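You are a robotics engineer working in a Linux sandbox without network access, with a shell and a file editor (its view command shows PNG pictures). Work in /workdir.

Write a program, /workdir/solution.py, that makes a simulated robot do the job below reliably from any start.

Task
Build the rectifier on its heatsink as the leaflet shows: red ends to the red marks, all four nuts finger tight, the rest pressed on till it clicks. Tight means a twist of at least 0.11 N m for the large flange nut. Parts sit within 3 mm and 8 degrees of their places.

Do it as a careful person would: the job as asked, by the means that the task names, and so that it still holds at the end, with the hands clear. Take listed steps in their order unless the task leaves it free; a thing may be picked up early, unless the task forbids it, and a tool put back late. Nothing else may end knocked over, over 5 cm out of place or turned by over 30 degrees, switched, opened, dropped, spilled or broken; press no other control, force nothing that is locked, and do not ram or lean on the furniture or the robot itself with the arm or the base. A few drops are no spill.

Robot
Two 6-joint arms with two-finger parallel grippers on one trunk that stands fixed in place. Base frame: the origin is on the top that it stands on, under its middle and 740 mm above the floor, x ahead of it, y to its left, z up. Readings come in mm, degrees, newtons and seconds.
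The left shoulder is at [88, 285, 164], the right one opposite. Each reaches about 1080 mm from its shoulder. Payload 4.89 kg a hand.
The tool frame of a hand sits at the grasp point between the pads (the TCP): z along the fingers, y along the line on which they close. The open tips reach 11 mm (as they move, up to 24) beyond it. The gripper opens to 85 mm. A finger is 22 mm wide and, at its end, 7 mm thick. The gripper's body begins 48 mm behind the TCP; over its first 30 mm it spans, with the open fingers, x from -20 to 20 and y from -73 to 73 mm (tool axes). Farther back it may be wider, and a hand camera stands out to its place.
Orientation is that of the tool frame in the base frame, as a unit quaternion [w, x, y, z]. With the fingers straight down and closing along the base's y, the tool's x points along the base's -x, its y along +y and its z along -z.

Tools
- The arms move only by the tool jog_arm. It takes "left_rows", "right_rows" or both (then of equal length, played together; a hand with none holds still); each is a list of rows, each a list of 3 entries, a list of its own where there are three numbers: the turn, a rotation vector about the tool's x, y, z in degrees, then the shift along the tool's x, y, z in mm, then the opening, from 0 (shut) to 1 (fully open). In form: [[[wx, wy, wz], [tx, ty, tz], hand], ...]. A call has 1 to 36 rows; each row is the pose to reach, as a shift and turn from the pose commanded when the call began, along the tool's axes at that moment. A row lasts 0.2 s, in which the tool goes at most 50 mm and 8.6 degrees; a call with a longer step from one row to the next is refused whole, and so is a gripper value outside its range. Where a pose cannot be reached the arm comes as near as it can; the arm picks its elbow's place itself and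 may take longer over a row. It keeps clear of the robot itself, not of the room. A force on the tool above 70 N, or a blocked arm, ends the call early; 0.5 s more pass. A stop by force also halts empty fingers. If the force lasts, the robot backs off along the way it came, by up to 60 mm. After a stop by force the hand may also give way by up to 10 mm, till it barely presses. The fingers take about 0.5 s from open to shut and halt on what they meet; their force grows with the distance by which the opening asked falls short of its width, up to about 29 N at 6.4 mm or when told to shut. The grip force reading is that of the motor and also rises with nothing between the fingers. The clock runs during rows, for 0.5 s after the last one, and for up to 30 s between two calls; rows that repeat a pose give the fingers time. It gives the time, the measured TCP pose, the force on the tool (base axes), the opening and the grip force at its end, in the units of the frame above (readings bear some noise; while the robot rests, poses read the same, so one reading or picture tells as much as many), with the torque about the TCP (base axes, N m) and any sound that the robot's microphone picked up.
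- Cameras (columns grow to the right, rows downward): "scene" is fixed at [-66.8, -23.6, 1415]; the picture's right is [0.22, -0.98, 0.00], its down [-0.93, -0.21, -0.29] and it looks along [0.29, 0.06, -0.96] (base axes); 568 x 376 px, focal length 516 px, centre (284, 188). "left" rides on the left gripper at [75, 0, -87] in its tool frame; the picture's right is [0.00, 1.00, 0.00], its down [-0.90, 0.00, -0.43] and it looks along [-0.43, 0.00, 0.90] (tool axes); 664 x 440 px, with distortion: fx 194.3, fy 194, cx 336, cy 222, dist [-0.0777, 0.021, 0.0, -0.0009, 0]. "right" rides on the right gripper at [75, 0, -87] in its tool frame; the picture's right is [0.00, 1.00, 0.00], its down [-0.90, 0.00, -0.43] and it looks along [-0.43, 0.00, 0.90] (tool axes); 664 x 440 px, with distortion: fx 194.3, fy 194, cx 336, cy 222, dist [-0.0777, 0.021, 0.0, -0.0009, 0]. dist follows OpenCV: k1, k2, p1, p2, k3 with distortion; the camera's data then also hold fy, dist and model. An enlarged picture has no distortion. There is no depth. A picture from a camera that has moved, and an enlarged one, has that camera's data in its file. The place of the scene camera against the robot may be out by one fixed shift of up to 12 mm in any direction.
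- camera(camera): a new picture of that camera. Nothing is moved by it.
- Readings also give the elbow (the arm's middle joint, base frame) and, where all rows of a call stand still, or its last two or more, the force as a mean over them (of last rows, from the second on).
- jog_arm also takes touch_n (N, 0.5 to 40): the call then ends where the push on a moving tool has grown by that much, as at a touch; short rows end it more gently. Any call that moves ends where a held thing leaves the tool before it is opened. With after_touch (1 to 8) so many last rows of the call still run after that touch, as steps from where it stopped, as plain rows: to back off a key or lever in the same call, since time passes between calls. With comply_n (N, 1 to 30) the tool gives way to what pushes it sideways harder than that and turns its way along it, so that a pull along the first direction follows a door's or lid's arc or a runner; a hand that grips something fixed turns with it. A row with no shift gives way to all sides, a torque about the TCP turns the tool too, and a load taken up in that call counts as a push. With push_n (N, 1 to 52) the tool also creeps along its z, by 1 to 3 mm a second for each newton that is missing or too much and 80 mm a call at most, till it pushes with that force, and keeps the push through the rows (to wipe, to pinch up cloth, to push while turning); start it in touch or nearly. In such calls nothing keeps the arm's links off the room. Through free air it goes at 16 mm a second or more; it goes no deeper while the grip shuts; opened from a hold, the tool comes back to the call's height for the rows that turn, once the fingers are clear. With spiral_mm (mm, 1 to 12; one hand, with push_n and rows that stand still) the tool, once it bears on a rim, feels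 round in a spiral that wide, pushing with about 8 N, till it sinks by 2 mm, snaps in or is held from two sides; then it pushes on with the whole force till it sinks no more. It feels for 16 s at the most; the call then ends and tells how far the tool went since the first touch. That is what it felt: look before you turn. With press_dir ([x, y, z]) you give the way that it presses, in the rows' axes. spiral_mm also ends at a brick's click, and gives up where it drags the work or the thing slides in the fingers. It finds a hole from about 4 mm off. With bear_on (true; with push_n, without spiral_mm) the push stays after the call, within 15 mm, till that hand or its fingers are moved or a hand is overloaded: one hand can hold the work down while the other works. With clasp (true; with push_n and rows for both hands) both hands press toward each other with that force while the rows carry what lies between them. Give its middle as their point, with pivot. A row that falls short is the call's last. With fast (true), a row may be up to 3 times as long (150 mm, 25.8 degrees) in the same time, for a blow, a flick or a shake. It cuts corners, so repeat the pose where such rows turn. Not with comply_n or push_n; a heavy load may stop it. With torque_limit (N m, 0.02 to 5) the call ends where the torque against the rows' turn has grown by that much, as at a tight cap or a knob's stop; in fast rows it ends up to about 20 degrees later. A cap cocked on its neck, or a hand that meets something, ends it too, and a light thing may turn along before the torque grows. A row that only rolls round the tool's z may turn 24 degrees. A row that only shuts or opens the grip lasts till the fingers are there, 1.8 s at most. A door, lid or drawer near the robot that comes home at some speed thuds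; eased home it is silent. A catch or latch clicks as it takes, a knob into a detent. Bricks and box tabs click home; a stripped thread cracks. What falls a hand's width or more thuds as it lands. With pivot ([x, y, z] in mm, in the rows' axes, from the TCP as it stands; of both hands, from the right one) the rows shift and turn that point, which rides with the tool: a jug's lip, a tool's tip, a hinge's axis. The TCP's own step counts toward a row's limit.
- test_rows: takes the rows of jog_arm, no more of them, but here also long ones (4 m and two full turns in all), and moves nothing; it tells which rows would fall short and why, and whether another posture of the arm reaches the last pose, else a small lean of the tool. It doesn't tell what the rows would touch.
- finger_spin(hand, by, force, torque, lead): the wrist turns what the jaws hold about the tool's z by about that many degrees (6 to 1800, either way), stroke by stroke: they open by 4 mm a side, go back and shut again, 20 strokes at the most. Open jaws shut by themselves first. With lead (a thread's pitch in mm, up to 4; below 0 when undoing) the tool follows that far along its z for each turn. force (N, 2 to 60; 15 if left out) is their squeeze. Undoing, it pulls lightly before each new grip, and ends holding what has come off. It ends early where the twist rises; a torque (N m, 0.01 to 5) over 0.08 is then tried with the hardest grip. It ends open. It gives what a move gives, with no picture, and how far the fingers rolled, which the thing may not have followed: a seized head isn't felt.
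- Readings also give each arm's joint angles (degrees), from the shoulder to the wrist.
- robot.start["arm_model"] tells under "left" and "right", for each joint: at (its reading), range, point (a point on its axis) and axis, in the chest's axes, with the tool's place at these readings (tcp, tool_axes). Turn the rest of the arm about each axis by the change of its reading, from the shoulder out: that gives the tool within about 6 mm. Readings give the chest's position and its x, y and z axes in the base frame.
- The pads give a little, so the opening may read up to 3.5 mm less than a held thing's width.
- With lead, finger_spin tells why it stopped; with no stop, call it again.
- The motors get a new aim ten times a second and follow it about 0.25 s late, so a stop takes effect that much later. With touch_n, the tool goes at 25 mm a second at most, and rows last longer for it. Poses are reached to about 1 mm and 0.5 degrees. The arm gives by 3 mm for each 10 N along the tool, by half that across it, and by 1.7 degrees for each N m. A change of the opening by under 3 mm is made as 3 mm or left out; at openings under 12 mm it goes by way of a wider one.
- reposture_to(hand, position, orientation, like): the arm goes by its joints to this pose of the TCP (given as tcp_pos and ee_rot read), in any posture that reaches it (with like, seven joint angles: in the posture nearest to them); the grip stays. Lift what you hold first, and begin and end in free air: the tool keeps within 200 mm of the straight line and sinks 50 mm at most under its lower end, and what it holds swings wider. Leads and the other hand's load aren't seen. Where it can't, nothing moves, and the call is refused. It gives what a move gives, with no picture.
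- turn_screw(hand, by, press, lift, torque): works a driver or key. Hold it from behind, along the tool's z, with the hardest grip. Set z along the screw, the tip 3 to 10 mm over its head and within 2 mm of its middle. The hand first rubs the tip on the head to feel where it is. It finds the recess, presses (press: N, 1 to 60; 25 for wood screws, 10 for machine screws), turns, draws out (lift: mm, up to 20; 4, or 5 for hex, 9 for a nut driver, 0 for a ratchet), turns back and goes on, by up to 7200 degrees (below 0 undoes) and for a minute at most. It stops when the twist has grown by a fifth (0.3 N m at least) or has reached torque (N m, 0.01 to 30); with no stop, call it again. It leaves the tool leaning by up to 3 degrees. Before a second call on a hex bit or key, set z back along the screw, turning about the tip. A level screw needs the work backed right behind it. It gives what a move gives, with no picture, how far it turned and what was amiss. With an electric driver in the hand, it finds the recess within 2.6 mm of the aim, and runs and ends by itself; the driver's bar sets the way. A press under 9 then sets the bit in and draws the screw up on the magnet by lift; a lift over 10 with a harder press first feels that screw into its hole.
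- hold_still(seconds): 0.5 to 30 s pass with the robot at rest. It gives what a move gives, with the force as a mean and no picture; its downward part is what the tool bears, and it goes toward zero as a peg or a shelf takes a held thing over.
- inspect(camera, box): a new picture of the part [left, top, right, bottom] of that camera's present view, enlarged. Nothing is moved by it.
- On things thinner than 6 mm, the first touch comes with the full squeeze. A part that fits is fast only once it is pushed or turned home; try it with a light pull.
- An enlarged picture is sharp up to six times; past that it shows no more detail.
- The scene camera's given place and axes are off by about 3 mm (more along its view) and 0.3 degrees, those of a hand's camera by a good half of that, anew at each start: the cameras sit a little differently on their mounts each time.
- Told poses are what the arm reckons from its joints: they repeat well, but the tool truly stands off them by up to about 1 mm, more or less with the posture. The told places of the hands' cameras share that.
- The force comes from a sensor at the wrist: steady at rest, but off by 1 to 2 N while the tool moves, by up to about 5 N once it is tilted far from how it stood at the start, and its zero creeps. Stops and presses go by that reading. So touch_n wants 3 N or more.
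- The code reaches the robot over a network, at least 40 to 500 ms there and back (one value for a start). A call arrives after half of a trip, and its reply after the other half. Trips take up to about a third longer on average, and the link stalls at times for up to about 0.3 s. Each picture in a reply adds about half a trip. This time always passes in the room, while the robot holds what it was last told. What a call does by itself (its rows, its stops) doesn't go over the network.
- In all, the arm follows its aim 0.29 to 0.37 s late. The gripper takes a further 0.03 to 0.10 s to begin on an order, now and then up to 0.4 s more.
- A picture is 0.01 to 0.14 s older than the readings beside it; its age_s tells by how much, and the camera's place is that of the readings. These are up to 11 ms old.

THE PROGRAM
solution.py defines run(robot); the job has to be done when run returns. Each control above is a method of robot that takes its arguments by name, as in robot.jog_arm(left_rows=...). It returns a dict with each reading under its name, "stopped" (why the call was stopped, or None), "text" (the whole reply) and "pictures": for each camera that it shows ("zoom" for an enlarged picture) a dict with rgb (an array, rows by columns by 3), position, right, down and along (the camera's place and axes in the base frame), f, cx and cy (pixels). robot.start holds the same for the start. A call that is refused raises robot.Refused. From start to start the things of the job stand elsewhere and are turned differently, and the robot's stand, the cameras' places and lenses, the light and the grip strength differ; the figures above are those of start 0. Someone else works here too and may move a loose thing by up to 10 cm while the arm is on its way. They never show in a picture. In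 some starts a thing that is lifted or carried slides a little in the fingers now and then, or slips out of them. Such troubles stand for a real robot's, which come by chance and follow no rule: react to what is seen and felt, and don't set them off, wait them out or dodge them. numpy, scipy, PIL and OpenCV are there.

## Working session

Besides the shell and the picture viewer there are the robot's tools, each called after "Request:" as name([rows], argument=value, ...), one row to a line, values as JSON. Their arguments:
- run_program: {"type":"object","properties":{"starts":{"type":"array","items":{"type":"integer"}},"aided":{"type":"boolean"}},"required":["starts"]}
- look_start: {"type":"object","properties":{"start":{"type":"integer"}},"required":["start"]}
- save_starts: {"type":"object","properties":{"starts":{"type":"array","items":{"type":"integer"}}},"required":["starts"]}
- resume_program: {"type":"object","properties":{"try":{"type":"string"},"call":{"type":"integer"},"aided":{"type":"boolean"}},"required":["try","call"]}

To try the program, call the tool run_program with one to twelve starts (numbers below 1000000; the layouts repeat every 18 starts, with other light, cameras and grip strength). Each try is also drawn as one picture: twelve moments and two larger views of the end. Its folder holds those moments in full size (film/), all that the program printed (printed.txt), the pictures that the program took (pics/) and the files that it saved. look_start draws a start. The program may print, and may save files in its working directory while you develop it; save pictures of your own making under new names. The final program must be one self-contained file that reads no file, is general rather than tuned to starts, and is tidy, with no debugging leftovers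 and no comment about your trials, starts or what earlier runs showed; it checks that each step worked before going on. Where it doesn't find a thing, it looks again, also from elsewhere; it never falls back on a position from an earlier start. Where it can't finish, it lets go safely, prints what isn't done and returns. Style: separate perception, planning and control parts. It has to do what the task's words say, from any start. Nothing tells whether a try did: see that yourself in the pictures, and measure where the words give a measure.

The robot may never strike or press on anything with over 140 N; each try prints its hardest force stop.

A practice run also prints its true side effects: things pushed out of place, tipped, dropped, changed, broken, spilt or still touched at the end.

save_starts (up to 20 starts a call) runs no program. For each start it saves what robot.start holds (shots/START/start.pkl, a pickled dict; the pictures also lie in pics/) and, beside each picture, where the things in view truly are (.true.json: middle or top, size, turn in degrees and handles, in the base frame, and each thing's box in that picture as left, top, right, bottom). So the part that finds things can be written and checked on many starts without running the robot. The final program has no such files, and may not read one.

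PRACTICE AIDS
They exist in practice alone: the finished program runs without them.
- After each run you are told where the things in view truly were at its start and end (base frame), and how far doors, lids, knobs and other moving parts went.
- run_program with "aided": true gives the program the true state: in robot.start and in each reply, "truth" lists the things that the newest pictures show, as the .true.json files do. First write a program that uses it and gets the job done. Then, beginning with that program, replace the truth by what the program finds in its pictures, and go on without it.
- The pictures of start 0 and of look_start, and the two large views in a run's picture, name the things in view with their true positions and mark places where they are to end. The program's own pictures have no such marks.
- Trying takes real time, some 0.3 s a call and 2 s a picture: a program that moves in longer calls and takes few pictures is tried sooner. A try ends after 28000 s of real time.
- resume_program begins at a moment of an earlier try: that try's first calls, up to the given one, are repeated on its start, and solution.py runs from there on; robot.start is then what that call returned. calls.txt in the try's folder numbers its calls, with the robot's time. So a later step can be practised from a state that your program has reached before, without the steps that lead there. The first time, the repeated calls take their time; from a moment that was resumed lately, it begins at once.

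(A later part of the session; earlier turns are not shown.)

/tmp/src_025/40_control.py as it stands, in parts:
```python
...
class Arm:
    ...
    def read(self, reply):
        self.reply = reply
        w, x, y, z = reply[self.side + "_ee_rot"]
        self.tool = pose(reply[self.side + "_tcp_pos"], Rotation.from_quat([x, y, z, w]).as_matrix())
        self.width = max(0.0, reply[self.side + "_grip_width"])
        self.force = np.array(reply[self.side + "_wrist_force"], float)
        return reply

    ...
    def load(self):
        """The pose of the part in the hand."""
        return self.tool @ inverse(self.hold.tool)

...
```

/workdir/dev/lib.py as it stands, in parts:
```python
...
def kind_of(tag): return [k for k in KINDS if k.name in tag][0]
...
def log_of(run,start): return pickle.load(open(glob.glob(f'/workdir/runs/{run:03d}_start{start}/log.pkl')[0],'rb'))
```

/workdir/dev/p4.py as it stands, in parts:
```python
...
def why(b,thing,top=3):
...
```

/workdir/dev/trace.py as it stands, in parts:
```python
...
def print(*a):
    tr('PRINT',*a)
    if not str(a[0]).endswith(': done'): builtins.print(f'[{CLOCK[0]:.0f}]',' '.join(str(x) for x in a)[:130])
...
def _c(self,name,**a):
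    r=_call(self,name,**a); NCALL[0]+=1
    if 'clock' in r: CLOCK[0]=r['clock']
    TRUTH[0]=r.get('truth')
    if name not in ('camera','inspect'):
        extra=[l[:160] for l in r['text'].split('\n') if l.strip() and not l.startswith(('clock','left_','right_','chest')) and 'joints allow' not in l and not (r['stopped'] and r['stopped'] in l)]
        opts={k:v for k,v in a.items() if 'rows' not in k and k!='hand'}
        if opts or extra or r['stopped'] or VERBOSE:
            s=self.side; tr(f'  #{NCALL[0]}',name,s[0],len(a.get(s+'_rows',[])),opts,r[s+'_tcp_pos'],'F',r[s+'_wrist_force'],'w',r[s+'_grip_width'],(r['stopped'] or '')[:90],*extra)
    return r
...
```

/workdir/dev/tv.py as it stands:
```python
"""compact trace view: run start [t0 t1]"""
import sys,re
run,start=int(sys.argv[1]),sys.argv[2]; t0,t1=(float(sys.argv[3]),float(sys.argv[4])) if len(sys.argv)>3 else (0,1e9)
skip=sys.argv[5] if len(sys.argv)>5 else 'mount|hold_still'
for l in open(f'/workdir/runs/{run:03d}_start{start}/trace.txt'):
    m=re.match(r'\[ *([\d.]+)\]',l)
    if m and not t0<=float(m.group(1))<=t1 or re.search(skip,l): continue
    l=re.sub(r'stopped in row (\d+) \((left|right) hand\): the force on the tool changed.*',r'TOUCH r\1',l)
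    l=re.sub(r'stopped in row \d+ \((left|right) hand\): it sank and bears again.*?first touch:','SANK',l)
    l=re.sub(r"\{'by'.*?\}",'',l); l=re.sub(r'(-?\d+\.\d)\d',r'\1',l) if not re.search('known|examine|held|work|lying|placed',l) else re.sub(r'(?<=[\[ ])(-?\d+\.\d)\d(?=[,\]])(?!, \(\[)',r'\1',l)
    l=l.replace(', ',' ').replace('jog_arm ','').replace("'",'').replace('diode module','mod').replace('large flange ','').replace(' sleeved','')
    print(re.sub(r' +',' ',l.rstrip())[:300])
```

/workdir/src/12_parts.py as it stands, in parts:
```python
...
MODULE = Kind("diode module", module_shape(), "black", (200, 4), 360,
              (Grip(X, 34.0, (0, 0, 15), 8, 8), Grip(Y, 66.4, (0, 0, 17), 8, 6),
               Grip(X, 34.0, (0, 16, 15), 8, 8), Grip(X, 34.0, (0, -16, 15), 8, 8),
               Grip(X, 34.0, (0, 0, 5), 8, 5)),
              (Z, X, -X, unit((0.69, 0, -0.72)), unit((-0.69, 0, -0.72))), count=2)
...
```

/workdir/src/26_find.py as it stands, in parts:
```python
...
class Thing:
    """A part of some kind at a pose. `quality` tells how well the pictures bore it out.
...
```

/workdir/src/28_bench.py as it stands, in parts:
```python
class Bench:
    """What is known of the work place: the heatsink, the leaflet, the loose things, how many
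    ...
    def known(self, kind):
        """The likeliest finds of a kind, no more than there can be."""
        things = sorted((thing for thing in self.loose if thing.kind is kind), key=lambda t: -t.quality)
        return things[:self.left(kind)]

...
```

Request:
run_program(starts=[73,75,85,86], aided=true)

```text
start 73: the program ran to its end; ended at 1583 s after 965 calls; force stops 0; side effects: none; picture: runs/026_start73/film.png
truly, at the start (base frame, mm): red sleeved link middle [450.0, 380.0, 21.0], turned -165.0 degrees; black sleeved link middle [460.0, 41.0, 21.0], turned -52.0 degrees; diode module middle [164.0, -39.0, 18.0], turned 166.0 degrees; large flange nut middle [316.0, -302.0, 6.0], turned 135.0 degrees; large flange nut middle [383.0, -271.0, 6.0], turned 64.0 degrees; diode module middle [273.0, 334.0, 18.0], turned -24.0 degrees; large flange nut middle [308.0, 171.0, 6.0], turned 85.0 degrees; large flange nut middle [476.0, -224.0, 6.0], turned 20.0 degrees; terminal boot middle [357.0, -179.0, 14.0], turned -108.0 degrees; current sensor middle [159.0, -273.0, 9.0], turned -101.0 degrees; thermal switch middle [264.0, -257.0, 10.0], turned -146.0 degrees; snubber capacitor middle [217.0, -295.0, 13.0], turned -173.0 degrees; leaflet middle [629.0, 3.0, 133.0], turned -90.0 degrees; link rest middle [410.0, 260.0, 7.0], turned -90.0 degrees; finned heatsink middle [315.0, 25.0, 33.0], turned -90.0 degrees; amp meter middle [330.0, -550.0, 12.0], turned -96.0 degrees
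truly, at the end (base frame, mm): red sleeved link middle [450.0, 380.0, 21.0], turned -165.0 degrees; black sleeved link middle [460.0, 41.0, 21.0], turned -52.0 degrees; diode module middle [315.0, 61.0, 64.0], turned -90.0 degrees; large flange nut middle [316.0, -302.0, 6.0], turned 135.0 degrees; large flange nut middle [383.0, -271.0, 6.0], turned 64.0 degrees; diode module middle [315.0, -11.0, 64.0], turned -90.0 degrees; large flange nut middle [308.0, 171.0, 6.0], turned 85.0 degrees; large flange nut middle [476.0, -224.0, 6.0], turned 20.0 degrees; terminal boot middle [356.0, -187.0, 14.0], turned -83.0 degrees; current sensor middle [159.0, -273.0, 9.0], turned -101.0 degrees; thermal switch middle [341.0, -155.0, 10.0], turned 179.0 degrees; snubber capacitor middle [279.0, 103.0, 59.0], turned -90.0 degrees
[63] first diode module: the part has left the fingers
[123] second diode module: the part has left the fingers
[252] snubber capacitor: the part has left the fingers
[344] thermal switch: the part has left the fingers
[384] thermal switch: the thermal switch has moved
[437] thermal switch: the thermal switch has moved
[481] thermal switch: the thermal switch has moved
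[519] thermal switch: the thermal switch has moved
[610] thermal switch: the thermal switch has moved
[685] thermal switch: the thermal switch has moved
[770] thermal switch: the thermal switch has moved
[792] thermal switch: the thermal switch has moved
[875] thermal switch: no thermal switch is in sight
[944] thermal switch: the thermal switch has moved
[966] thermal switch: the thermal switch has moved
[1048] thermal switch: no thermal switch is in sight
[1140] thermal switch: no thermal switch is in sight
[1218] thermal switch: the thermal switch has moved
[1293] thermal switch: no thermal switch is in sight
[1327] thermal switch: the thermal switch has moved
[1415] thermal switch: no thermal switch is in sight
[1486] thermal switch: the thermal switch has moved
[1574] thermal switch: no thermal switch is in sight
[1574] Giving up (thermal switch did not work out). Not done: thermal switch, red link, black link, nut 1, nut 2, nut 3, nut 4, terminal

start 75: the program ran to its end; ended at 1378 s after 701 calls; force stops 0; side effects: none; picture: runs/026_start75/film.png
truly, at the start (base frame, mm): red sleeved link middle [155.0, 137.0, 21.0], turned -1.0 degrees; black sleeved link middle [449.0, 289.0, 21.0], turned -167.0 degrees; diode module middle [113.0, 36.0, 18.0], turned 6.0 degrees; large flange nut middle [288.0, -310.0, 6.0], turned -113.0 degrees; large flange nut middle [497.0, -157.0, 6.0], turned -21.0 degrees; diode module middle [111.0, 236.0, 18.0], turned -175.0 degrees; large flange nut middle [359.0, -245.0, 6.0], turned 110.0 degrees; large flange nut middle [477.0, -80.0, 6.0], turned 178.0 degrees; terminal boot middle [390.0, -291.0, 14.0], turned -167.0 degrees; current sensor middle [435.0, -127.0, 9.0], turned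 74.0 degrees; thermal switch middle [431.0, -185.0, 10.0], turned -158.0 degrees; snubber capacitor middle [197.0, -105.0, 13.0], turned -57.0 degrees; leaflet middle [629.0, -75.0, 133.0], turned -90.0 degrees; finned heatsink middle [315.0, -75.0, 33.0], turned -90.0 degrees; link rest middle [410.0, 160.0, 7.0], turned -90.0 degrees; vent grille middle [415.0, -700.0, 8.0], turned -87.0 degrees
truly, at the end (base frame, mm): red sleeved link middle [295.0, -93.0, 93.0], turned -90.0 degrees; black sleeved link middle [105.0, -67.0, 21.0], turned -7.0 degrees; diode module middle [315.0, -39.0, 64.0], turned -90.0 degrees; large flange nut middle [287.0, -326.0, 6.0], turned -94.0 degrees; large flange nut middle [497.0, -157.0, 6.0], turned -21.0 degrees; diode module middle [315.0, -111.0, 64.0], turned -91.0 degrees; large flange nut middle [359.0, -245.0, 6.0], turned 110.0 degrees; large flange nut middle [477.0, -80.0, 6.0], turned 178.0 degrees; terminal boot middle [390.0, -291.0, 14.0], turned -167.0 degrees; current sensor middle [435.0, -127.0, 9.0], turned 74.0 degrees; thermal switch middle [350.0, -153.0, 56.0], turned -116.0 degrees; snubber capacitor middle [279.0, 4.0, 59.0], turned -90.0 degrees
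[60] first diode module: the part has left the fingers
[166] second diode module: the part has left the fingers
[229] snubber capacitor: the part has left the fingers
[361] thermal switch: the part has left the fingers
[450] red link: the part has left the fingers
[499] black link: the part has left the fingers
[501] black link: no way to take the black sleeved link
[511] black link: no way to take the black sleeved link
[520] black link: no way to take the black sleeved link
[569] black link: no way to take the black sleeved link
[658] black link: no way to take the black sleeved link
[785] black link: no way to take the black sleeved link
[922] black link: no black sleeved link is in sight
[951] black link: the left arm has no free way
[951] black link: the left arm has no free way
[1016] black link: the left arm has no free way
[1026] black link: the left arm has no free way
[1120] black link: the left arm has no free way
[1120] black link: the left arm has no free way
[1149] black link: the left arm has no free way
[1180] black link: the left arm has no free way
[1287] black link: the left arm has no free way
[1287] black link: the left arm has no free way
[1324] black link: the left arm has no free way
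[1354] black link: the left arm has no free way
[1354] Giving up (black link did not work out). Not done: black link, nut 1, nut 2, nut 3, nut 4, terminal boot, current sensor.

start 85: the program ran to its end; ended at 1057 s after 458 calls; force stops 0; side effects: none; picture: runs/026_start85/film.png
truly, at the start (base frame, mm): red sleeved link middle [334.0, 334.0, 21.0], turned -17.0 degrees; black sleeved link middle [448.0, 23.0, 21.0], turned -86.0 degrees; large flange nut middle [242.0, -364.0, 6.0], turned -98.0 degrees; large flange nut middle [400.0, 9.0, 6.0], turned 9.0 degrees; large flange nut middle [439.0, -215.0, 6.0], turned 118.0 degrees; terminal boot middle [275.0, -201.0, 14.0], turned -137.0 degrees; current sensor middle [411.0, -302.0, 9.0], turned 90.0 degrees; thermal switch middle [434.0, -135.0, 10.0], turned -130.0 degrees; snubber capacitor middle [367.0, -173.0, 13.0], turned -3.0 degrees; leaflet middle [579.0, -25.0, 133.0], turned -90.0 degrees; vent grille middle [365.0, -650.0, 8.0], turned -87.0 degrees; link rest middle [360.0, 210.0, 7.0], turned -90.0 degrees; amp meter middle [280.0, -600.0, 12.0], turned -96.0 degrees; finned heatsink middle [265.0, -25.0, 33.0], turned -90.0 degrees
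truly, at the end (base frame, mm): red sleeved link middle [334.0, 334.0, 21.0], turned -17.0 degrees; black sleeved link middle [448.0, 23.0, 21.0], turned -86.0 degrees; diode module middle [116.0, -7.0, 18.0], turned -45.0 degrees; large flange nut middle [242.0, -364.0, 6.0], turned -98.0 degrees; large flange nut middle [27.0, -224.0, 6.0], turned -169.0 degrees; diode module middle [265.0, -61.0, 64.0], turned -90.0 degrees; large flange nut middle [400.0, 9.0, 6.0], turned 9.0 degrees; large flange nut middle [439.0, -215.0, 6.0], turned 118.0 degrees; terminal boot middle [275.0, -201.0, 14.0], turned -137.0 degrees; current sensor middle [411.0, -302.0, 9.0], turned 90.0 degrees; thermal switch middle [434.0, -135.0, 10.0], turned -130.0 degrees; snubber capacitor middle [367.0, -173.0, 13.0], turned -3.0 degrees
[55] first diode module: the part has left the fingers
[92] second diode module: no way to take the diode module
[106] second diode module: no way to take the diode module
[124] second diode module: no way to take the diode module
[192] second diode module: no way to take the diode module
[292] second diode module: no way to take the diode module
[371] second diode module: no way to take the diode module
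[500] second diode module: no way to take the diode module
[646] second diode module: no diode module is in sight
[751] second diode module: the left arm has no free way
[751] second diode module: the left arm has no free way
[751] second diode module: the left arm has no free way
[751] second diode module: the left arm has no free way
[905] second diode module: no diode module is in sight
[905] second diode module: the left arm has no free way
[905] second diode module: the left arm has no free way
[905] second diode module: the left arm has no free way
[905] second diode module: the left arm has no free way
[1044] second diode module: no diode module is in sight
[1044] second diode module: the left arm has no free way
[1044] second diode module: the left arm has no free way
[1044] Giving up (second diode module did not work out). Not done: second diode module, snubber capacitor, thermal switch, red link, blac

start 86: the program ran to its end; ended at 1200 s after 742 calls; force stops 0; side effects: none; picture: runs/026_start86/film.png
truly, at the start (base frame, mm): red sleeved link middle [236.0, 241.0, 21.0], turned 175.0 degrees; black sleeved link middle [454.0, 276.0, 21.0], turned -152.0 degrees; diode module middle [152.0, -205.0, 18.0], turned 158.0 degrees; large flange nut middle [434.0, -143.0, 6.0], turned 1.0 degrees; large flange nut middle [462.0, -257.0, 6.0], turned 58.0 degrees; diode module middle [197.0, 74.0, 18.0], turned 3.0 degrees; large flange nut middle [185.0, -89.0, 6.0], turned 50.0 degrees; large flange nut middle [524.0, -361.0, 6.0], turned -60.0 degrees; terminal boot middle [336.0, -314.0, 14.0], turned 59.0 degrees; current sensor middle [183.0, -22.0, 9.0], turned 90.0 degrees; thermal switch middle [343.0, -276.0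, 10.0], turned 16.0 degrees; snubber capacitor middle [408.0, -227.0, 13.0], turned 49.0 degrees; leaflet middle [601.0, -87.0, 133.0], turned -90.0 degrees; link rest middle [410.0, 160.0, 7.0], turned -90.0 degrees; finned heatsink middle [315.0, -75.0, 33.0], turned -90.0 degrees
truly, at the end (base frame, mm): red sleeved link middle [295.0, -93.0, 93.0], turned -90.0 degrees; black sleeved link middle [335.0, -56.0, 93.0], turned 90.0 degrees; diode module middle [315.0, -39.0, 64.0], turned -90.0 degrees; large flange nut middle [295.0, -111.0, 87.0], turned -15.0 degrees; large flange nut middle [439.0, -43.0, 8.0], turned -148.0 degrees; diode module middle [315.0, -111.0, 64.0], turned -90.0 degrees; large flange nut middle [335.0, -39.0, 87.0], turned 15.0 degrees; large flange nut middle [276.0, -196.0, 8.0], turned 97.0 degrees; terminal boot middle [336.0, -314.0, 14.0], turned 59.0 degrees; current sensor middle [183.0, -22.0, 9.0], turned 90.0 degrees; thermal switch middle [350.0, -153.0, 56.0], turned -29.0 degrees; snubber capacitor middle [279.0, 3.0, 59.0], turned 90.0 degrees
[43] first diode module: the part has left the fingers
[200] second diode module: the part has left the fingers
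[259] snubber capacitor: the part has left the fingers
[344] thermal switch: the part has left the fingers
[403] red link: the part has left the fingers
[474] black link: the part has left the fingers
[532] black link: the part has left the fingers
[705] nut 1: the part has left the fingers
[756] nut 2: the part has left the fingers
[866] nut 3: the part has left the fingers
[888] nut 3: the part has left the fingers
[995] nut 3: the fingers did not close on the large flange nut
[1022] nut 3: the fingers did not close on the large flange nut
[1045] nut 3: the fingers did not close on the large flange nut
[1051] nut 3: the large flange nut has moved
[1085] nut 3: the fingers did not close on the large flange nut
[1098] nut 3: the fingers did not close on the large flange nut
[1109] nut 3: the large flange nut has moved
[1169] nut 3: the part has left the fingers
[1192] nut 3: the fingers did not close on the large flange nut
[1192] Giving up (nut 3 did not work out). Not done: nut 3, nut 4, terminal boot, current sensor.
```

```bash
cd /workdir; sed -i "s/skip=sys.argv\[5\]/import os\nskip=sys.argv[5]/; s/    print(re.sub/    l=re.sub(r' *head pan tilt: \\\\[.*?\\\\]','',l)\n    if re.search(r'#\\\\d+ . \\\\d+ {} .* w [\\\\d.]+\$',l.rstrip()) and not os.environ.get('ALL'): continue\n    print(re.sub/" dev/tv.py; sed -i "s/'joints allow' not in l/'joints allow' not in l and 'head pan' not in l/" dev/trace.py; python3 dev/tv.py 26 85 0 130 | cut -c1-260; echo; python3 dev/tv.py 26 73 344 445 | cut -c1-240
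```

```text
[ 19.4] plan view 3 right [274.5 -40.0 390.5] 0 [ 60. -420.] [540. 420.] 6
[ 19.4] known red0.88@335,335 blac0.85@450,23 modu0.92@97,-118 modu0.89@155,139 rest0.94@361,210 capa0.82@368,-173 sens0.84@412,-301 boot0.91@276,-201 nut0.89@440,-215 nut0.83@243,-364 nut0.89@401,9 swit0.73@435,-135 leaflet [483.5 -24.4] unseen 0.33
[ 28.7] plan view 10 right [225.4 -24.7 390.0] 0 [ -94. -485.] [685. 456.] 12
[ 28.7] known modu0.92@97,-118 red0.88@336,335 blac0.85@449,23 modu0.88@156,139 rest0.92@361,210 capa0.80@368,-173 sens0.85@412,-302 boot0.90@276,-201 nut0.90@440,-215 nut0.84@243,-364 nut0.88@401,9 nut0.92@28,-224 swit0.72@435,-135 leaflet [483.5 -24.4] unsee
[ 28.7] == attempt first mod after call 36
[ 28.7] move first mod mod [155.7 139.1 18.2] right park 0 grip 0 open 50 cost 0.3 lean 0 final
[ 40.6] examine 23 mod [155.7 139.1 18.2] (0.84 ([-0.3 -0.3 0.1] [-0.1 0.1 -0.1]) up [0.0 -0.0 1.0])
[ 40.6] move first mod mod [155.3 138.7 18.3] right park 0 grip 0 open 50 cost 0.2 lean 0 final
[ 42.7] lying 24 0.81 ([-0.4 0.2 0.2] [-0.0 0.1 0.0])
[ 46.0] #42 r 6 {touch_n: 7.0} [154.8 139.3 31.3] F [0.1 -0.1 0.9] w 50.5
[ 49.2] held 25 0.77 ([-0.0 -0.0 0.0] [-0.1 0.4 -0.2])
[ 52.3] DROP first mod bench [116.3 -6.9 91.0]
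[ 55.2] PRINT first mod: the part has left the fingers
[ 55.2] == attempt first mod after call 48
[ 58.2] plan view 26 right [225.9 95.3 389.9] 0 [ -35. -185.] [525. 456.] 6
[ 58.2] known modu0.92@97,-118 capa0.80@368,-173 sens0.85@412,-302 boot0.90@276,-201 nut0.90@440,-215 nut0.84@243,-364 nut0.92@28,-224 swit0.72@435,-135 blac0.87@450,23 red0.88@335,335 modu0.84@117,-7 rest0.95@361,210 nut0.93@401,9 leaflet [483.5 -24.4] unseen
[ 58.2] move first mod mod [97.4 -117.9 18.1] right park 0 grip 0 open 50 cost 0.5 lean 0 final
[ 66.6] examine 33 mod [97.4 -117.9 18.1] (0.88 ([-0.2 -0.1 0.2] [-0.1 -0.4 0.0]) up [0.0 0.0 1.0])
[ 66.6] move first mod mod [97.1 -118.0 18.4] right park 0 grip 0 open 50 cost 0.1 lean 0 final
[ 68.7] lying 34 0.79 ([0.0 -0.3 -0.1] [-0.0 0.0 0.0])
[ 72.0] #62 r 6 {touch_n: 7.0} [97.6 -118.2 30.1] F [-0.7 -0.1 1.2] w 50.2
[ 75.3] held 35 0.74 ([0.0 -0.0 0.2] [0.0 0.1 -0.0])
[ 77.9] work 36 0.95 845 ([-0.1 -0.3 0.5] [0.0 -0.0 0.0]) [265.4 -24.9 46.6]
[ 77.9] held 37 0.78 ([-0.0 0.0 0.2] [-0.0 0.3 -0.0])
[ 79.4] held 38 0.8 ([-0.0 -0.0 -0.0] [-0.0 -0.0 -0.0])
[ 79.4] work 38 0.95 576 ([-0.1 0.0 -0.2] [-0.0 -0.0 0.0]) [265.2 -24.8 46.4]
[ 89.9] #73 r 3 {push_n: 28.0 spiral_mm: 3} [264.5 -61.0 76.4] F [-1.0 -0.7 2.3] w 33.8 SANK [-0.8 -0.4 -1.1] heard: snap
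[ 92.3] PRINT first mod: done
[ 92.3] == attempt second mod after call 75
[ 92.3] PRINT second mod: no way to take the mod
[ 92.3] == attempt second mod after call 75
[ 106.2] plan view 39 right [225.3 -144.6 390.0] 0 [ -54. -484.] [526. 155.] 9
[ 106.2] known nut0.90@440,-215 red0.88@335,335 rest0.95@361,210 nut0.93@401,9 blac0.85@450,23 modu0.81@117,-7 capa0.80@368,-173 sens0.86@412,-302 boot0.91@276,-201 nut0.82@243,-364 nut0.92@28,-224 swit0.72@435,-135 leaflet [483.5 -24.4] unseen 0.21
[ 106.2] PRINT second mod: no way to take the mod
[ 106.2] == attempt second mod after call 86
[ 123.9] plan view 49 right [225.6 -144.5 389.9] -90 [ -34. -165.] [225. 155.] 2
[ 123.9] known nut0.90@440,-215 red0.88@335,335 rest0.95@361,210 nut0.93@401,9 blac0.85@450,23 capa0.80@368,-173 sens0.86@412,-302 boot0.91@276,-201 nut0.82@243,-364 nut0.92@28,-224 swit0.72@435,-135 modu0.70@117,-7 leaflet [483.5 -24.4] unseen 0.21
[ 123.9] PRINT second mod: no way to take the mod
[ 123.9] == attempt second mod after call 90

[ 344.2] PRINT thermal switch: the part has left the fingers
[ 344.2] == attempt thermal switch after call 221
[ 347.2] plan view 92 right [383.2 -95.1 390.5] 0 [ 155. -314.] [576. 46.] 4
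[ 347.2] known nut0.90@384,-270 red0.86@450,381 rest0.95@410,261 blac0.82@461,41 sens0.86@160,-272 nut0.89@308,171 nut0.85@316,-303 boot0.94@357,-187 nut0.88@477,-223 swit0.56@344,-152t90 leaflet [533.3 6.3] unseen 0.22
[ 352.0] work 97 0.85 2220 ([1.0 0.9 0.1] [-0.0 -0.0 0.2]) [314.8 25.9 45.6]
[ 354.4] work 98 0.88 2203 ([1.3 0.7 0.3] [-0.0 -0.0 0.1]) [315.1 25.7 45.8]
[ 354.4] SEARCH [97 98] thermal switch [313.7 24.9 57.4] None
[ 363.6] plan view 99 right [163.7 -215.4 388.9] 0 [ -4. -414.] [576. 246.] 9
[ 363.6] known nut0.90@384,-270 red0.86@450,381 rest0.95@410,261 blac0.82@461,41 nut0.89@308,171 sens0.84@160,-272 boot0.92@358,-185 nut0.90@477,-223 nut0.88@317,-301 leaflet [533.3 6.3] unseen 0.1
[ 371.8] work 109 0.86 1410 ([0.8 0.6 0.0] [-0.0 -0.0 0.2]) [314.5 25.6 45.5]
[ 374.1] work 110 0.77 1295 ([0.4 0.9 0.2] [-0.0 -0.0 0.3]) [314.2 25.9 45.7]
[ 374.1] SEARCH [109 110] thermal switch [333.5 -129.2 12.0] ([339.3 -156.1 6.2] up [-0.0 -0.1 0.9])
[ 374.1] move thermal switch thermal switch [339.3 -156.1 6.2] right park 0 grip 0 open 32 cost 1.8 lean 8 final
[ 382.9] move thermal switch thermal switch [339.3 -156.1 6.2] right park 0 grip 0 open 32 cost 1.3 lean 8 final
[ 384.3] lying 111 0.33 ([0.7 0.7 0.3] [-1.2 -0.4 0.4])
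[ 384.3] PRINT thermal switch: the thermal switch has moved
[ 386.0] == attempt thermal switch after call 250
[ 389.6] plan view 112 right [273.9 -335.1 389.8] 0 [ 176. -314.] [496. -14.] 4
[ 389.6] known nut0.90@384,-270 red0.86@450,381 rest0.95@410,261 blac0.82@461,41 nut0.89@308,171 sens0.84@160,-272 nut0.90@477,-223 nut0.88@317,-301 boot0.91@358,-185 leaflet [533.3 6.3] unseen 0.2
[ 396.2] work 117 0.87 2118 ([1.2 0.6 0.0] [-0.0 -0.0 0.2]) [314.9 25.6 45.5]
[ 398.6] work 118 0.84 2116 ([0.9 0.9 0.1] [-0.0 -0.0 0.2]) [314.7 25.8 45.5]
[ 398.6] SEARCH [117 118] thermal switch [313.7 24.9 57.4] None
[ 406.3] plan view 119 right [273.5 24.8 390.4] 0 [ -4. -354.] [675. 566.] 12
[ 406.3] known red0.86@450,381 nut0.89@308,171 nut0.88@317,-301 boot0.91@358,-185 blac0.81@461,42 rest0.93@410,261 sens0.88@160,-272 nut0.88@477,-224 nut0.90@384,-270 leaflet [533.3 6.3] unseen 0.09
[ 416.6] work 132 0.83 1228 ([0.6 0.6 0.3] [-0.0 -0.0 0.2]) [314.4 25.6 45.8]
[ 419.0] work 133 0.8 1443 ([0.5 0.6 0.7] [0.0 0.0 0.2]) [314.2 25.6 46.2]
[ 419.0] SEARCH [132 133] thermal switch [333.5 -129.2 12.0] ([339.1 -156.8 8.6] up [-0.0 -0.2 -0.9])
[ 419.0] move thermal switch thermal switch [339.1 -156.8 8.6] right park 0 grip 0 open 32 cost 4.7 lean 14 [395.5 -133.8 19.0]
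[ 432.2] move thermal switch thermal switch [339.1 -156.8 8.6] right park 0 grip 0 open 32 cost 4.3 lean 14 [395.5 -133.8 19.0]
[ 437.0] lying 134 0.36 ([0.6 0.9 -0.7] [-0.1 -0.0 0.2])
[ 437.0] PRINT thermal switch: the thermal switch has moved
[ 438.7] == attempt thermal switch after call 282
[ 442.3] plan view 135 right [383.5 -335.2 389.4] 0 [ 176. -314.] [496. -14.] 4
[ 442.3] known red0.86@450,381 nut0.89@308,171 nut0.88@317,-301 blac0.81@461,42 rest0.93@410,261 sens0.88@160,-272 nut0.90@384,-270 boot0.91@357,-186 nut0.88@477,-223 leaflet [533.3 6.3] unseen 0.2
```

```bash
cd /workdir; cat dev/sv.py | cut -c1-250; python3 dev/sv.py 26 73 109 110 111 132 133 134; python3 - <<'EOF'
exec(open('/workdir/dev/lib.py').read())
L=log_of(26,73); print([t for t in L[111]['truth'] if 'switch' in t['name']])
EOF
cat src/30_kinematics.py
```

```text
"""show logged views with overlays: run start n1 n2 ..."""
exec(open('/workdir/dev/lib.py').read())
L=log_of(int(sys.argv[1]),int(sys.argv[2])); ims=[]; N=[int(a) for a in sys.argv[3:]]; K={k.name:k for k in KINDS}
for n in N:
    e=L[n]; v=mkview(e); items=[]
    for name,d in e['calls']:
        if name in('examine','lying','held','placed'): items.append((K[d['kind']].shape,d['pose'] if d['pose'] is not None else d['start']))
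        if name=='work': items.append((assembly_shape(d['done']),d['pose']))
    ims.append(overlay(v,items,covers=hand_cover(v)))
sheet(ims,'a.png',cols=min(3,len(N)) if len(N)!=4 else 2,scale=0.7 if len(N)>2 else 1,labels=[f"{n} {L[n]['tag']}" for n in N])
[{'name': 'thermal switch', 'centre': [341.0, -155.0, 10.0], 'size': [16.0, 16.0, 19.0], 'yaw': 179.0, 'tilt': 180, 'foot_top_z': [0.0, 19.0]}]
# ======================================================================================
# Planning: the arms' postures, clearances and paths
# ======================================================================================

FINGERS_DOWN = np.diag([-1.0, 1.0, -1.0])
UPPER_ARM, FOREARM, SIDE_STEP, WRIST_STEP, TOOL_LENGTH = 425.0, 392.0, 134.0, 100.0, 242.0


def pointing_down(yaw, lean=0.0):
    """Tool orientation turned by yaw about the vertical and leaned about its closing line."""
    return turn(Z * yaw) @ FINGERS_DOWN @ turn(Y * lean)


def beads(start, end, radius, count):
    return np.c_[np.linspace(start, end, count), np.full(count, radius)]


def sphere_gap(a, b, margins=0.0):
    """The least gap between two sets of spheres, less a margin for each of the first."""
    return (cdist(a[:, :3], b[:, :3]) - (a[:, 3] + margins)[:, None] - b[:, 3]).min()


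MAST = np.vstack([beads((0, 0, 0), (0, 0, 70), 52, 3), beads((-85, 0, 100), (48, 0, 100), 32, 7),
                  beads((0, 0, 100), (-240, 0, 1100), 24, 36)])
HAND_BEADS = np.array([(80, 0, -100, 30), (0, 0, -142, 42), (-8, 0, -105, 48), (0, 0, -65, 30),
                       (0, 45, -75, 28), (0, -45, -75, 28), (0, 38, -38, 25), (0, -38, -38, 25)], float)
FINGER_BEADS = np.array([(0, 20, 3, 22), (0, -20, 3, 22)], float)


class Linkage:
    """One arm. A posture is (swing, reach, height, pitch, bend, roll): the first joint, the place
    of the first wrist joint in the arm's plane, and the three angles of the wrist."""

    def __init__(self, model, chest):
        self.base = np.array(model["point"][0], float) + chest
        self.mirror = np.array([1.0, math.copysign(1, model["axis"][0][2]), 1.0])
        self.limits = np.array([model["range"][k] for k in (0, 1, 3, 4, 5, 6)], float)

    def posture(self, tool):
        """The posture that puts the tool at a pose, or None."""
        along, across = tool[:3, 2] * self.mirror, tool[:3, 0] * self.mirror
        wrist = (tool[:3, 3] - self.base) * self.mirror - TOOL_LENGTH * along
        radius = math.hypot(wrist[0], wrist[1])
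        if radius < SIDE_STEP + 10:
            return None
        swing = heading(wrist) - math.degrees(math.asin(SIDE_STEP / radius))
        ahead, side = self._plane(swing)
        bend = -math.asin(np.clip(along @ side, -1, 1))
        hang = along + side * math.sin(bend)
        pitch = math.atan2(-hang @ ahead, -hang[2])
        link = math.cos(pitch) * ahead - math.sin(pitch) * Z
        first = wrist - WRIST_STEP * link
        roll = math.atan2(-np.cross(link, across) @ along, -link @ across)
        return np.array([wrap(swing), first @ ahead, first[2], *np.degrees([pitch, bend, roll])])

    @staticmethod
    def _plane(swing):
        c, s = math.cos(math.radians(swing)), math.sin(math.radians(swing))
        return np.array([c, s, 0]), np.array([-s, c, 0])

    def joints(self, posture):
        """The six joint angles of a posture, or None beyond the arm's span."""
        swing, reach, height, pitch, bend, roll = posture
        cosine = (reach ** 2 + height ** 2 - UPPER_ARM ** 2 - FOREARM ** 2) / (2 * UPPER_ARM * FOREARM)
        if abs(cosine) > 1:
            return None
        elbow = math.acos(cosine)
        lift = math.atan2(reach, height) - math.atan2(FOREARM * math.sin(elbow), UPPER_ARM + FOREARM * cosine)
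        lift, elbow = math.degrees(lift), math.degrees(elbow)
        return np.array([swing, lift, elbow, lift + elbow - pitch, 90 + bend, roll])

    def allows(self, posture):
        joints = None if posture is None else self.joints(posture)
        margin = np.array([2, 2, 1, 2, 2, 2])
        return (joints is not None and joints[2] > 14 and abs(posture[4]) < 66
                and np.all(joints > self.limits[:, 0] + margin)
                and np.all(joints < self.limits[:, 1] - margin))

    def _wrist(self, posture):
        ahead, side = self._plane(posture[0])
        pitch, bend, roll = np.radians(posture[3:])
        link = math.cos(pitch) * ahead - math.sin(pitch) * Z
        along = -(math.sin(pitch) * ahead + math.cos(pitch) * Z) * math.cos(bend) - side * math.sin(bend)
        across = -link * math.cos(roll) - np.cross(along, link) * math.sin(roll)
        return ahead, side, link, along, across, posture[1] * ahead + posture[2] * Z

    def tool(self, posture):
        _, side, link, along, across, first = self._wrist(posture)
        point = first + SIDE_STEP * side + WRIST_STEP * link + TOOL_LENGTH * along
        along, across = along * self.mirror, across * self.mirror
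        return pose(self.base + point * self.mirror, np.array([across, np.cross(along, across), along]).T)

    def spheres(self, posture):
        """The arm as spheres: (base and upper arm, elbow and forearm, wrist, hand)."""
        ahead, side, link, along, _, first = self._wrist(posture)
        lift = math.radians(self.joints(posture)[1])
        elbow = UPPER_ARM * (math.sin(lift) * ahead + math.cos(lift) * Z)
        second, third = first + SIDE_STEP * side, first + SIDE_STEP * side + WRIST_STEP * link
        groups = [np.vstack([beads(-self.base[2] * Z, -67 * Z, 74, 3), beads(-24 * Z, 20 * Z, 58, 2),
                             beads(40 * side, 158 * side, 61, 4),
                             beads(138 * side, elbow + 138 * side, 53, 11)]),
                  np.vstack([beads(elbow + 20 * side, elbow + 150 * side, 58, 4),
                             beads(elbow + 7 * side, first + 7 * side, 41, 12)]),
                  np.vstack([beads(first - 6 * side, second, 42, 5), beads(second - 20 * link, third, 42, 5),
                             beads(third - 20 * along, third + 70 * along, 42, 4)])]
        for group in groups:
            group[:, :3] = self.base + group[:, :3] * self.mirror
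        return (*groups, np.c_[apply(self.tool(posture), HAND_BEADS[:, :3]), HAND_BEADS[:, 3]])
```

View /workdir/v/a.png

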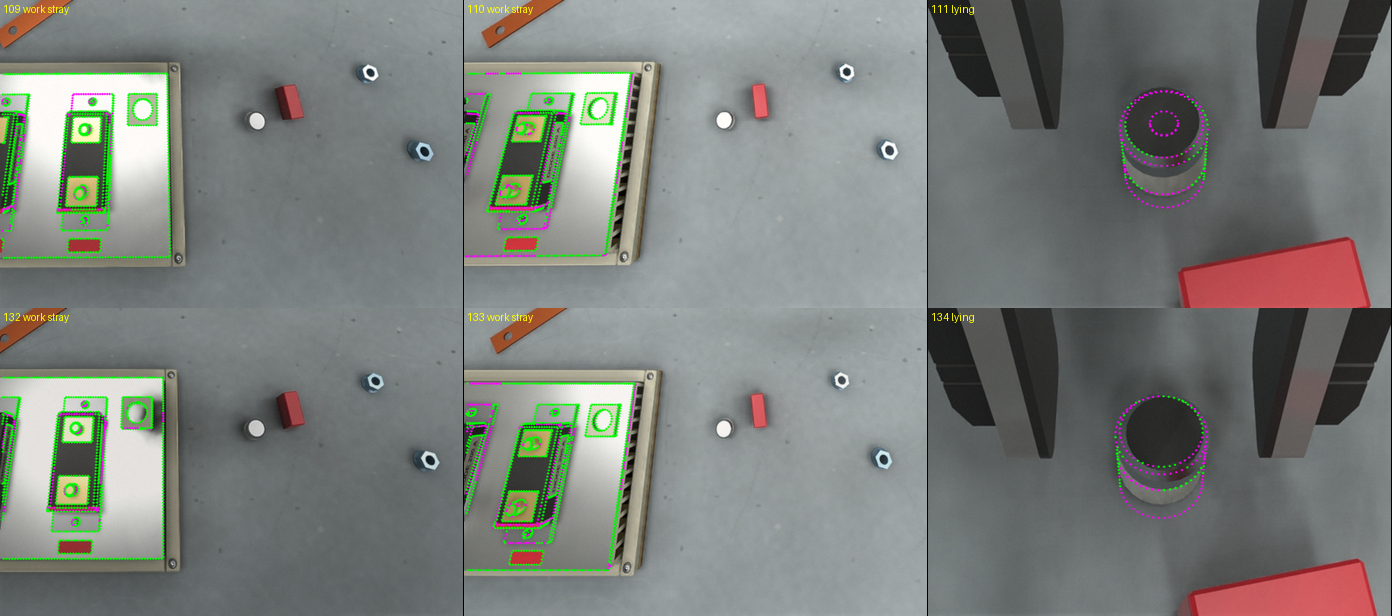

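```bash
cd /workdir; cat >> dev/p4.py <<'EOF'
def state(run,start,call):
    st=pickle.load(open(glob.glob(f'/workdir/runs/{run:03d}_start{start}*/states.pkl')[0],'rb')); st=st[max(c for c in st if c<=call)]
    b=Bench(st['H']); b.leaflet=st['leaflet']; b.done=st['done']; b.looks[:]=st['looks']; b.loose=[Thing(kind_of(k),*r) for k,*r in st['loose']]; return b
EOF
python3 dev/tv.py 26 75 495 530 | cut -c1-200 | grep -v "^.*known"; python3 - <<'EOF'
exec(open('/workdir/dev/p4.py').read())
b=state(26,85,75); why(b,b.known(MODULE)[0],6)
EOF
python3 dev/tv.py 26 86 866 1060 | grep -v "known\|plan view\|work " | cut -c1-200
```

```text
[ 495.7] DROP black link over work [292.9 -108.8 125.2]
[ 498.7] PRINT black link: the part has left the fingers
[ 498.7] == attempt black link after call 339
[ 501.1] plan view 140 left [164.5 -75.1 389.6] 0 [ 14. -474.] [495. 346.] 6
[ 501.1] PRINT black link: no way to take the black link
[ 501.1] == attempt black link after call 347
[ 510.8] plan view 147 left [274.7 -74.3 390.3] 0 [ -5. -294.] [555. 366.] 9
[ 510.8] PRINT black link: no way to take the black link
[ 510.8] == attempt black link after call 358
[ 520.1] plan view 157 left [274.4 -194.8 390.3] 0 [ -5. -234.] [255. 86.] 2
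[ 520.1] PRINT black link: no way to take the black link
[ 520.1] == attempt black link after call 362
[ 528.1] plan view 160 left [164.8 -315.0 389.3] 0 [ -5. -234.] [255. 86.] 2
[ 866.6] == attempt nut 3 after call 542
[ 869.7] move nut 3 nut [320.4 80.8 7.5] right park 0 grip 6 open 34 cost 4.0 lean 2 [438.1 -10.3 8.2]
[ 878.3] examine 200 nut [320.4 80.8 7.5] (0.74 ([-0.8 -0.2 -0.0] [0.0 -0.0 1.1]) up [0.0 0.9 -0.2])
[ 878.3] move nut 3 nut [319.5 80.6 7.5] right park 0 grip 6 open 34 cost 3.7 lean 2 [438.1 -10.3 8.2]
[ 883.0] lying 201 0.65 ([0.6 -0.3 -0.0] [0.0 -0.0 -1.0])
[ 885.7] #556 r 3 {touch_n: 7.0} [322.1 82.4 32.4] F [-0.9 -0.7 1.4] w 33.9
[ 888.2] #558 r 3 {} [322.5 82.6 95.8] F [-1.7 -1.2 0.8] w 0.0 stopped in row 3 (right hand): the held thing left the tool; the commanded pose is now the
[ 888.2] PRINT nut 3: the part has left the fingers
[ 888.2] == attempt nut 3 after call 558
[ 891.0] move nut 3 nut [311.2 59.1 7.5] right park 0 grip 12 open 27 cost 9.6 lean 13 [430.5 -37.9 8.2]
[ 903.5] examine 207 nut [311.2 59.1 7.5] (0.68 ([1.9 -0.1 0.0] [0.0 0.0 -3.6]) up [-0.0 0.9 -0.2])
[ 910.1] SEARCH [208 209] nut [311.2 59.1 7.5] ([312.1 59.8 7.1] up [0.9 0.1 -0.1])
[ 910.1] == attempt nut 3 after call 570
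[ 910.1] move nut 3 nut [312.1 59.8 7.1] right park 0 grip 12 open 27 cost 10.5 lean 24 [437.0 -38.7 8.2]
[ 921.4] move nut 3 nut [312.1 59.8 7.1] right park 0 grip 12 open 27 cost 10.1 lean 24 [437.0 -38.7 8.2]
[ 927.8] lying 210 0.86 ([0.5 -0.3 0.3] [0.1 0.2 -0.0])
[ 930.8] #575 r 5 {touch_n: 7.0} [312.1 69.8 30.2] F [-1.4 0.2 1.2] w 26.9
[ 933.4] held 211 0.94 ([0.2 0.1 -0.1] [0.1 -0.0 -0.1])
[ 940.6] #581 r 8 {touch_n: 4.0} [432.3 -29.1 32.2] F [-0.1 0.2 2.6] w 10.8 TOUCH r8
[ 943.5] == attempt nut 3 after call 583
[ 943.5] move nut 3 nut [273.5 -247.2 5.4] left park 0 grip 6 open 34 cost 13.2 lean 30 [394.4 -249.5 10.7]
[ 954.5] examine 212 nut [273.5 -247.2 5.4] (0.97 ([-0.1 -0.3 0.0] [-0.0 -0.0 35.6]) up [0.0 -0.0 -1.0])
[ 954.5] move nut 3 nut [273.4 -247.5 5.5] left park 0 grip 6 open 34 cost 11.4 lean 30 [394.4 -249.5 10.7]
[ 958.4] lying 213 1.0 ([-0.2 -0.6 0.0] [0.0 -0.0 0.2])
[ 961.2] #591 l 4 {touch_n: 7.0} [278.0 -254.6 29.2] F [1.0 -0.7 -0.5] w 33.6
[ 963.8] held 214 0.98 ([0.3 0.0 0.1] [0.0 -0.0 -0.0])
[ 971.5] #597 l 9 {touch_n: 4.0} [394.2 -238.8 27.8] F [0.0 -0.2 2.0] w 17.5 TOUCH r9
[ 974.5] == attempt nut 3 after call 599
[ 978.4] move nut 3 nut [434.3 -34.1 6.9] left park 0 grip 10 open 34 cost 13.6 lean 13 [416.2 62.5 5.6]
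[ 983.9] examine 222 nut [434.3 -34.1 6.9] (0.81 ([-4.3 -1.2 0.5] [27.3 -51.5 9.6]) up [-0.0 0.9 -0.2])
[ 983.9] move nut 3 nut [430.0 -35.3 7.5] left park 0 grip 6 open 25 cost 15.4 lean 13 [317.0 88.5 5.7]
[ 988.6] lying 223 0.62 ([0.3 -0.5 -0.0] [0.0 0.0 -0.1])
[ 991.3] #614 l 3 {touch_n: 7.0} [429.1 -33.4 32.1] F [0.4 0.1 1.4] w 24.8
[ 994.6] PRINT nut 3: the fingers did not close on the nut
[ 996.2] == attempt nut 3 after call 617
[ 996.2] move nut 3 nut [392.6 -250.1 7.5] left park 0 grip 6 open 34 cost 11.1 lean 28 [310.4 85.8 5.7]
[1000.9] examine 224 nut [392.6 -250.1 7.5] (0.62 ([2.8 -1.0 -0.0] [0.0 0.0 3.1]) up [-0.0 0.9 -0.2])
[1007.6] SEARCH [225 226] nut [392.6 -250.1 7.5] ([395.1 -251.2 8.3] up [0.9 0.1 -0.1])
[1007.6] == attempt nut 3 after call 623
[1007.6] move nut 3 nut [395.1 -251.2 8.3] left park 0 grip 3 open 31 cost 12.0 lean 11 [310.4 85.3 5.6]
[1014.7] move nut 3 nut [395.1 -251.2 8.3] left park 0 grip 3 open 31 cost 11.3 lean 11 [310.4 85.3 5.6]
[1016.2] lying 227 0.93 ([0.9 0.3 -0.0] [0.1 0.0 -0.0])
[1018.8] #628 l 3 {touch_n: 7.0} [396.9 -264.7 31.1] F [0.7 -0.5 -0.3] w 31.1
[1021.6] PRINT nut 3: the fingers did not close on the nut
[1023.9] == attempt nut 3 after call 632
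[1023.9] move nut 3 nut [396.1 -250.8 8.2] right park 0 grip 3 open 31 cost 13.4 lean 39 [430.5 -94.6 5.5]
[1035.9] move nut 3 nut [396.1 -250.8 8.2] right park 0 grip 3 open 31 cost 11.4 lean 39 [430.5 -94.6 5.5]
[1038.5] lying 228 0.79 ([1.8 0.4 -0.0] [-0.2 0.2 -2.8])
[1041.1] #640 r 3 {touch_n: 7.0} [397.4 -264.9 29.5] F [0.5 -3.9 2.0] w 31.5
[1045.0] PRINT nut 3: the fingers did not close on the nut
[1047.2] == attempt nut 3 after call 644
[1047.2] move nut 3 nut [397.9 -250.4 8.1] right park 0 grip 3 open 31 cost 12.7 lean 11 [311.2 88.1 5.6]
[1049.8] move nut 3 nut [397.9 -250.4 8.1] right park 0 grip 3 open 31 cost 12.5 lean 11 [311.2 88.1 5.6]
[1051.4] lying 229 0.25 ([-0.4 1.4 -0.2] [0.1 -0.1 -0.6])
[1051.4] PRINT nut 3: the nut has moved
[1052.8] == attempt nut 3 after call 648
[1056.9] move nut 3 nut [436.7 -37.3 7.5] right park 0 grip 6 open 29 cost 12.0 lean 13 [411.5 68.6 5.6]Traceback (most recent call last):
  File "<stdin>", line 2, in <module>
IndexError: list index out of range
```

```bash
cd /workdir; ls; ls src dev; wc -l src/*; ls runs 2>/dev/null | tail -3
```

```text
dev
pics
runs
shots
solution.py
src
start0
v
dev:
_resume.py
base.py
bound.pkl
bound2.pkl
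build.py
c1.py
c2.py
cache_0.pkl
cache_1.pkl
cache_10.pkl
cache_11.pkl
cache_12.pkl
cache_13.pkl
cache_14.pkl
cache_15.pkl
cache_16.pkl
cache_17.pkl
cache_2.pkl
cache_3.pkl
cache_4.pkl
cache_5.pkl
cache_6.pkl
cache_7.pkl
cache_8.pkl
cache_9.pkl
cols.pkl
e1.py
e2.py
e3.py
e4.py
e5.py
e6.py
ed.py
exp.py
fit1.pkl
h_drop.py
h_fault.py
h_nut.py
lib.py
m1.py
ml.py
mont.py
nuts.py
p1.py
p2.py
p3.py
p4.py
q1.py
q2.py
q3.py
q4.py
q5.py
res.py
s1.py
s2.py
s3.py
slides.py
sv.py
t1.py
t2.py
t3.py
t4.py
t5.py
t6.py
t7.py
t8.py
trace.py
truth.py
tv.py
x1.py
x1b.py

src:
00_head.py
10_shapes.py
12_parts.py
20_view.py
22_fit.py
24_plan.py
26_find.py
27_measure.py
27_search.py
28_bench.py
30_kinematics.py
32_space.py
34_moves.py
36_lookout.py
40_control.py
42_crew.py
50_job.py
    82 src/00_head.py
   159 src/10_shapes.py
   216 src/12_parts.py
   137 src/20_view.py
    84 src/22_fit.py
    71 src/24_plan.py
   271 src/26_find.py
    65 src/27_measure.py
   156 src/27_search.py
    98 src/28_bench.py
   110 src/30_kinematics.py
   154 src/32_space.py
   272 src/34_moves.py
    73 src/36_lookout.py
   200 src/40_control.py
    67 src/42_crew.py
   447 src/50_job.py
  2662 total
026_start75
026_start85
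026_start86
```

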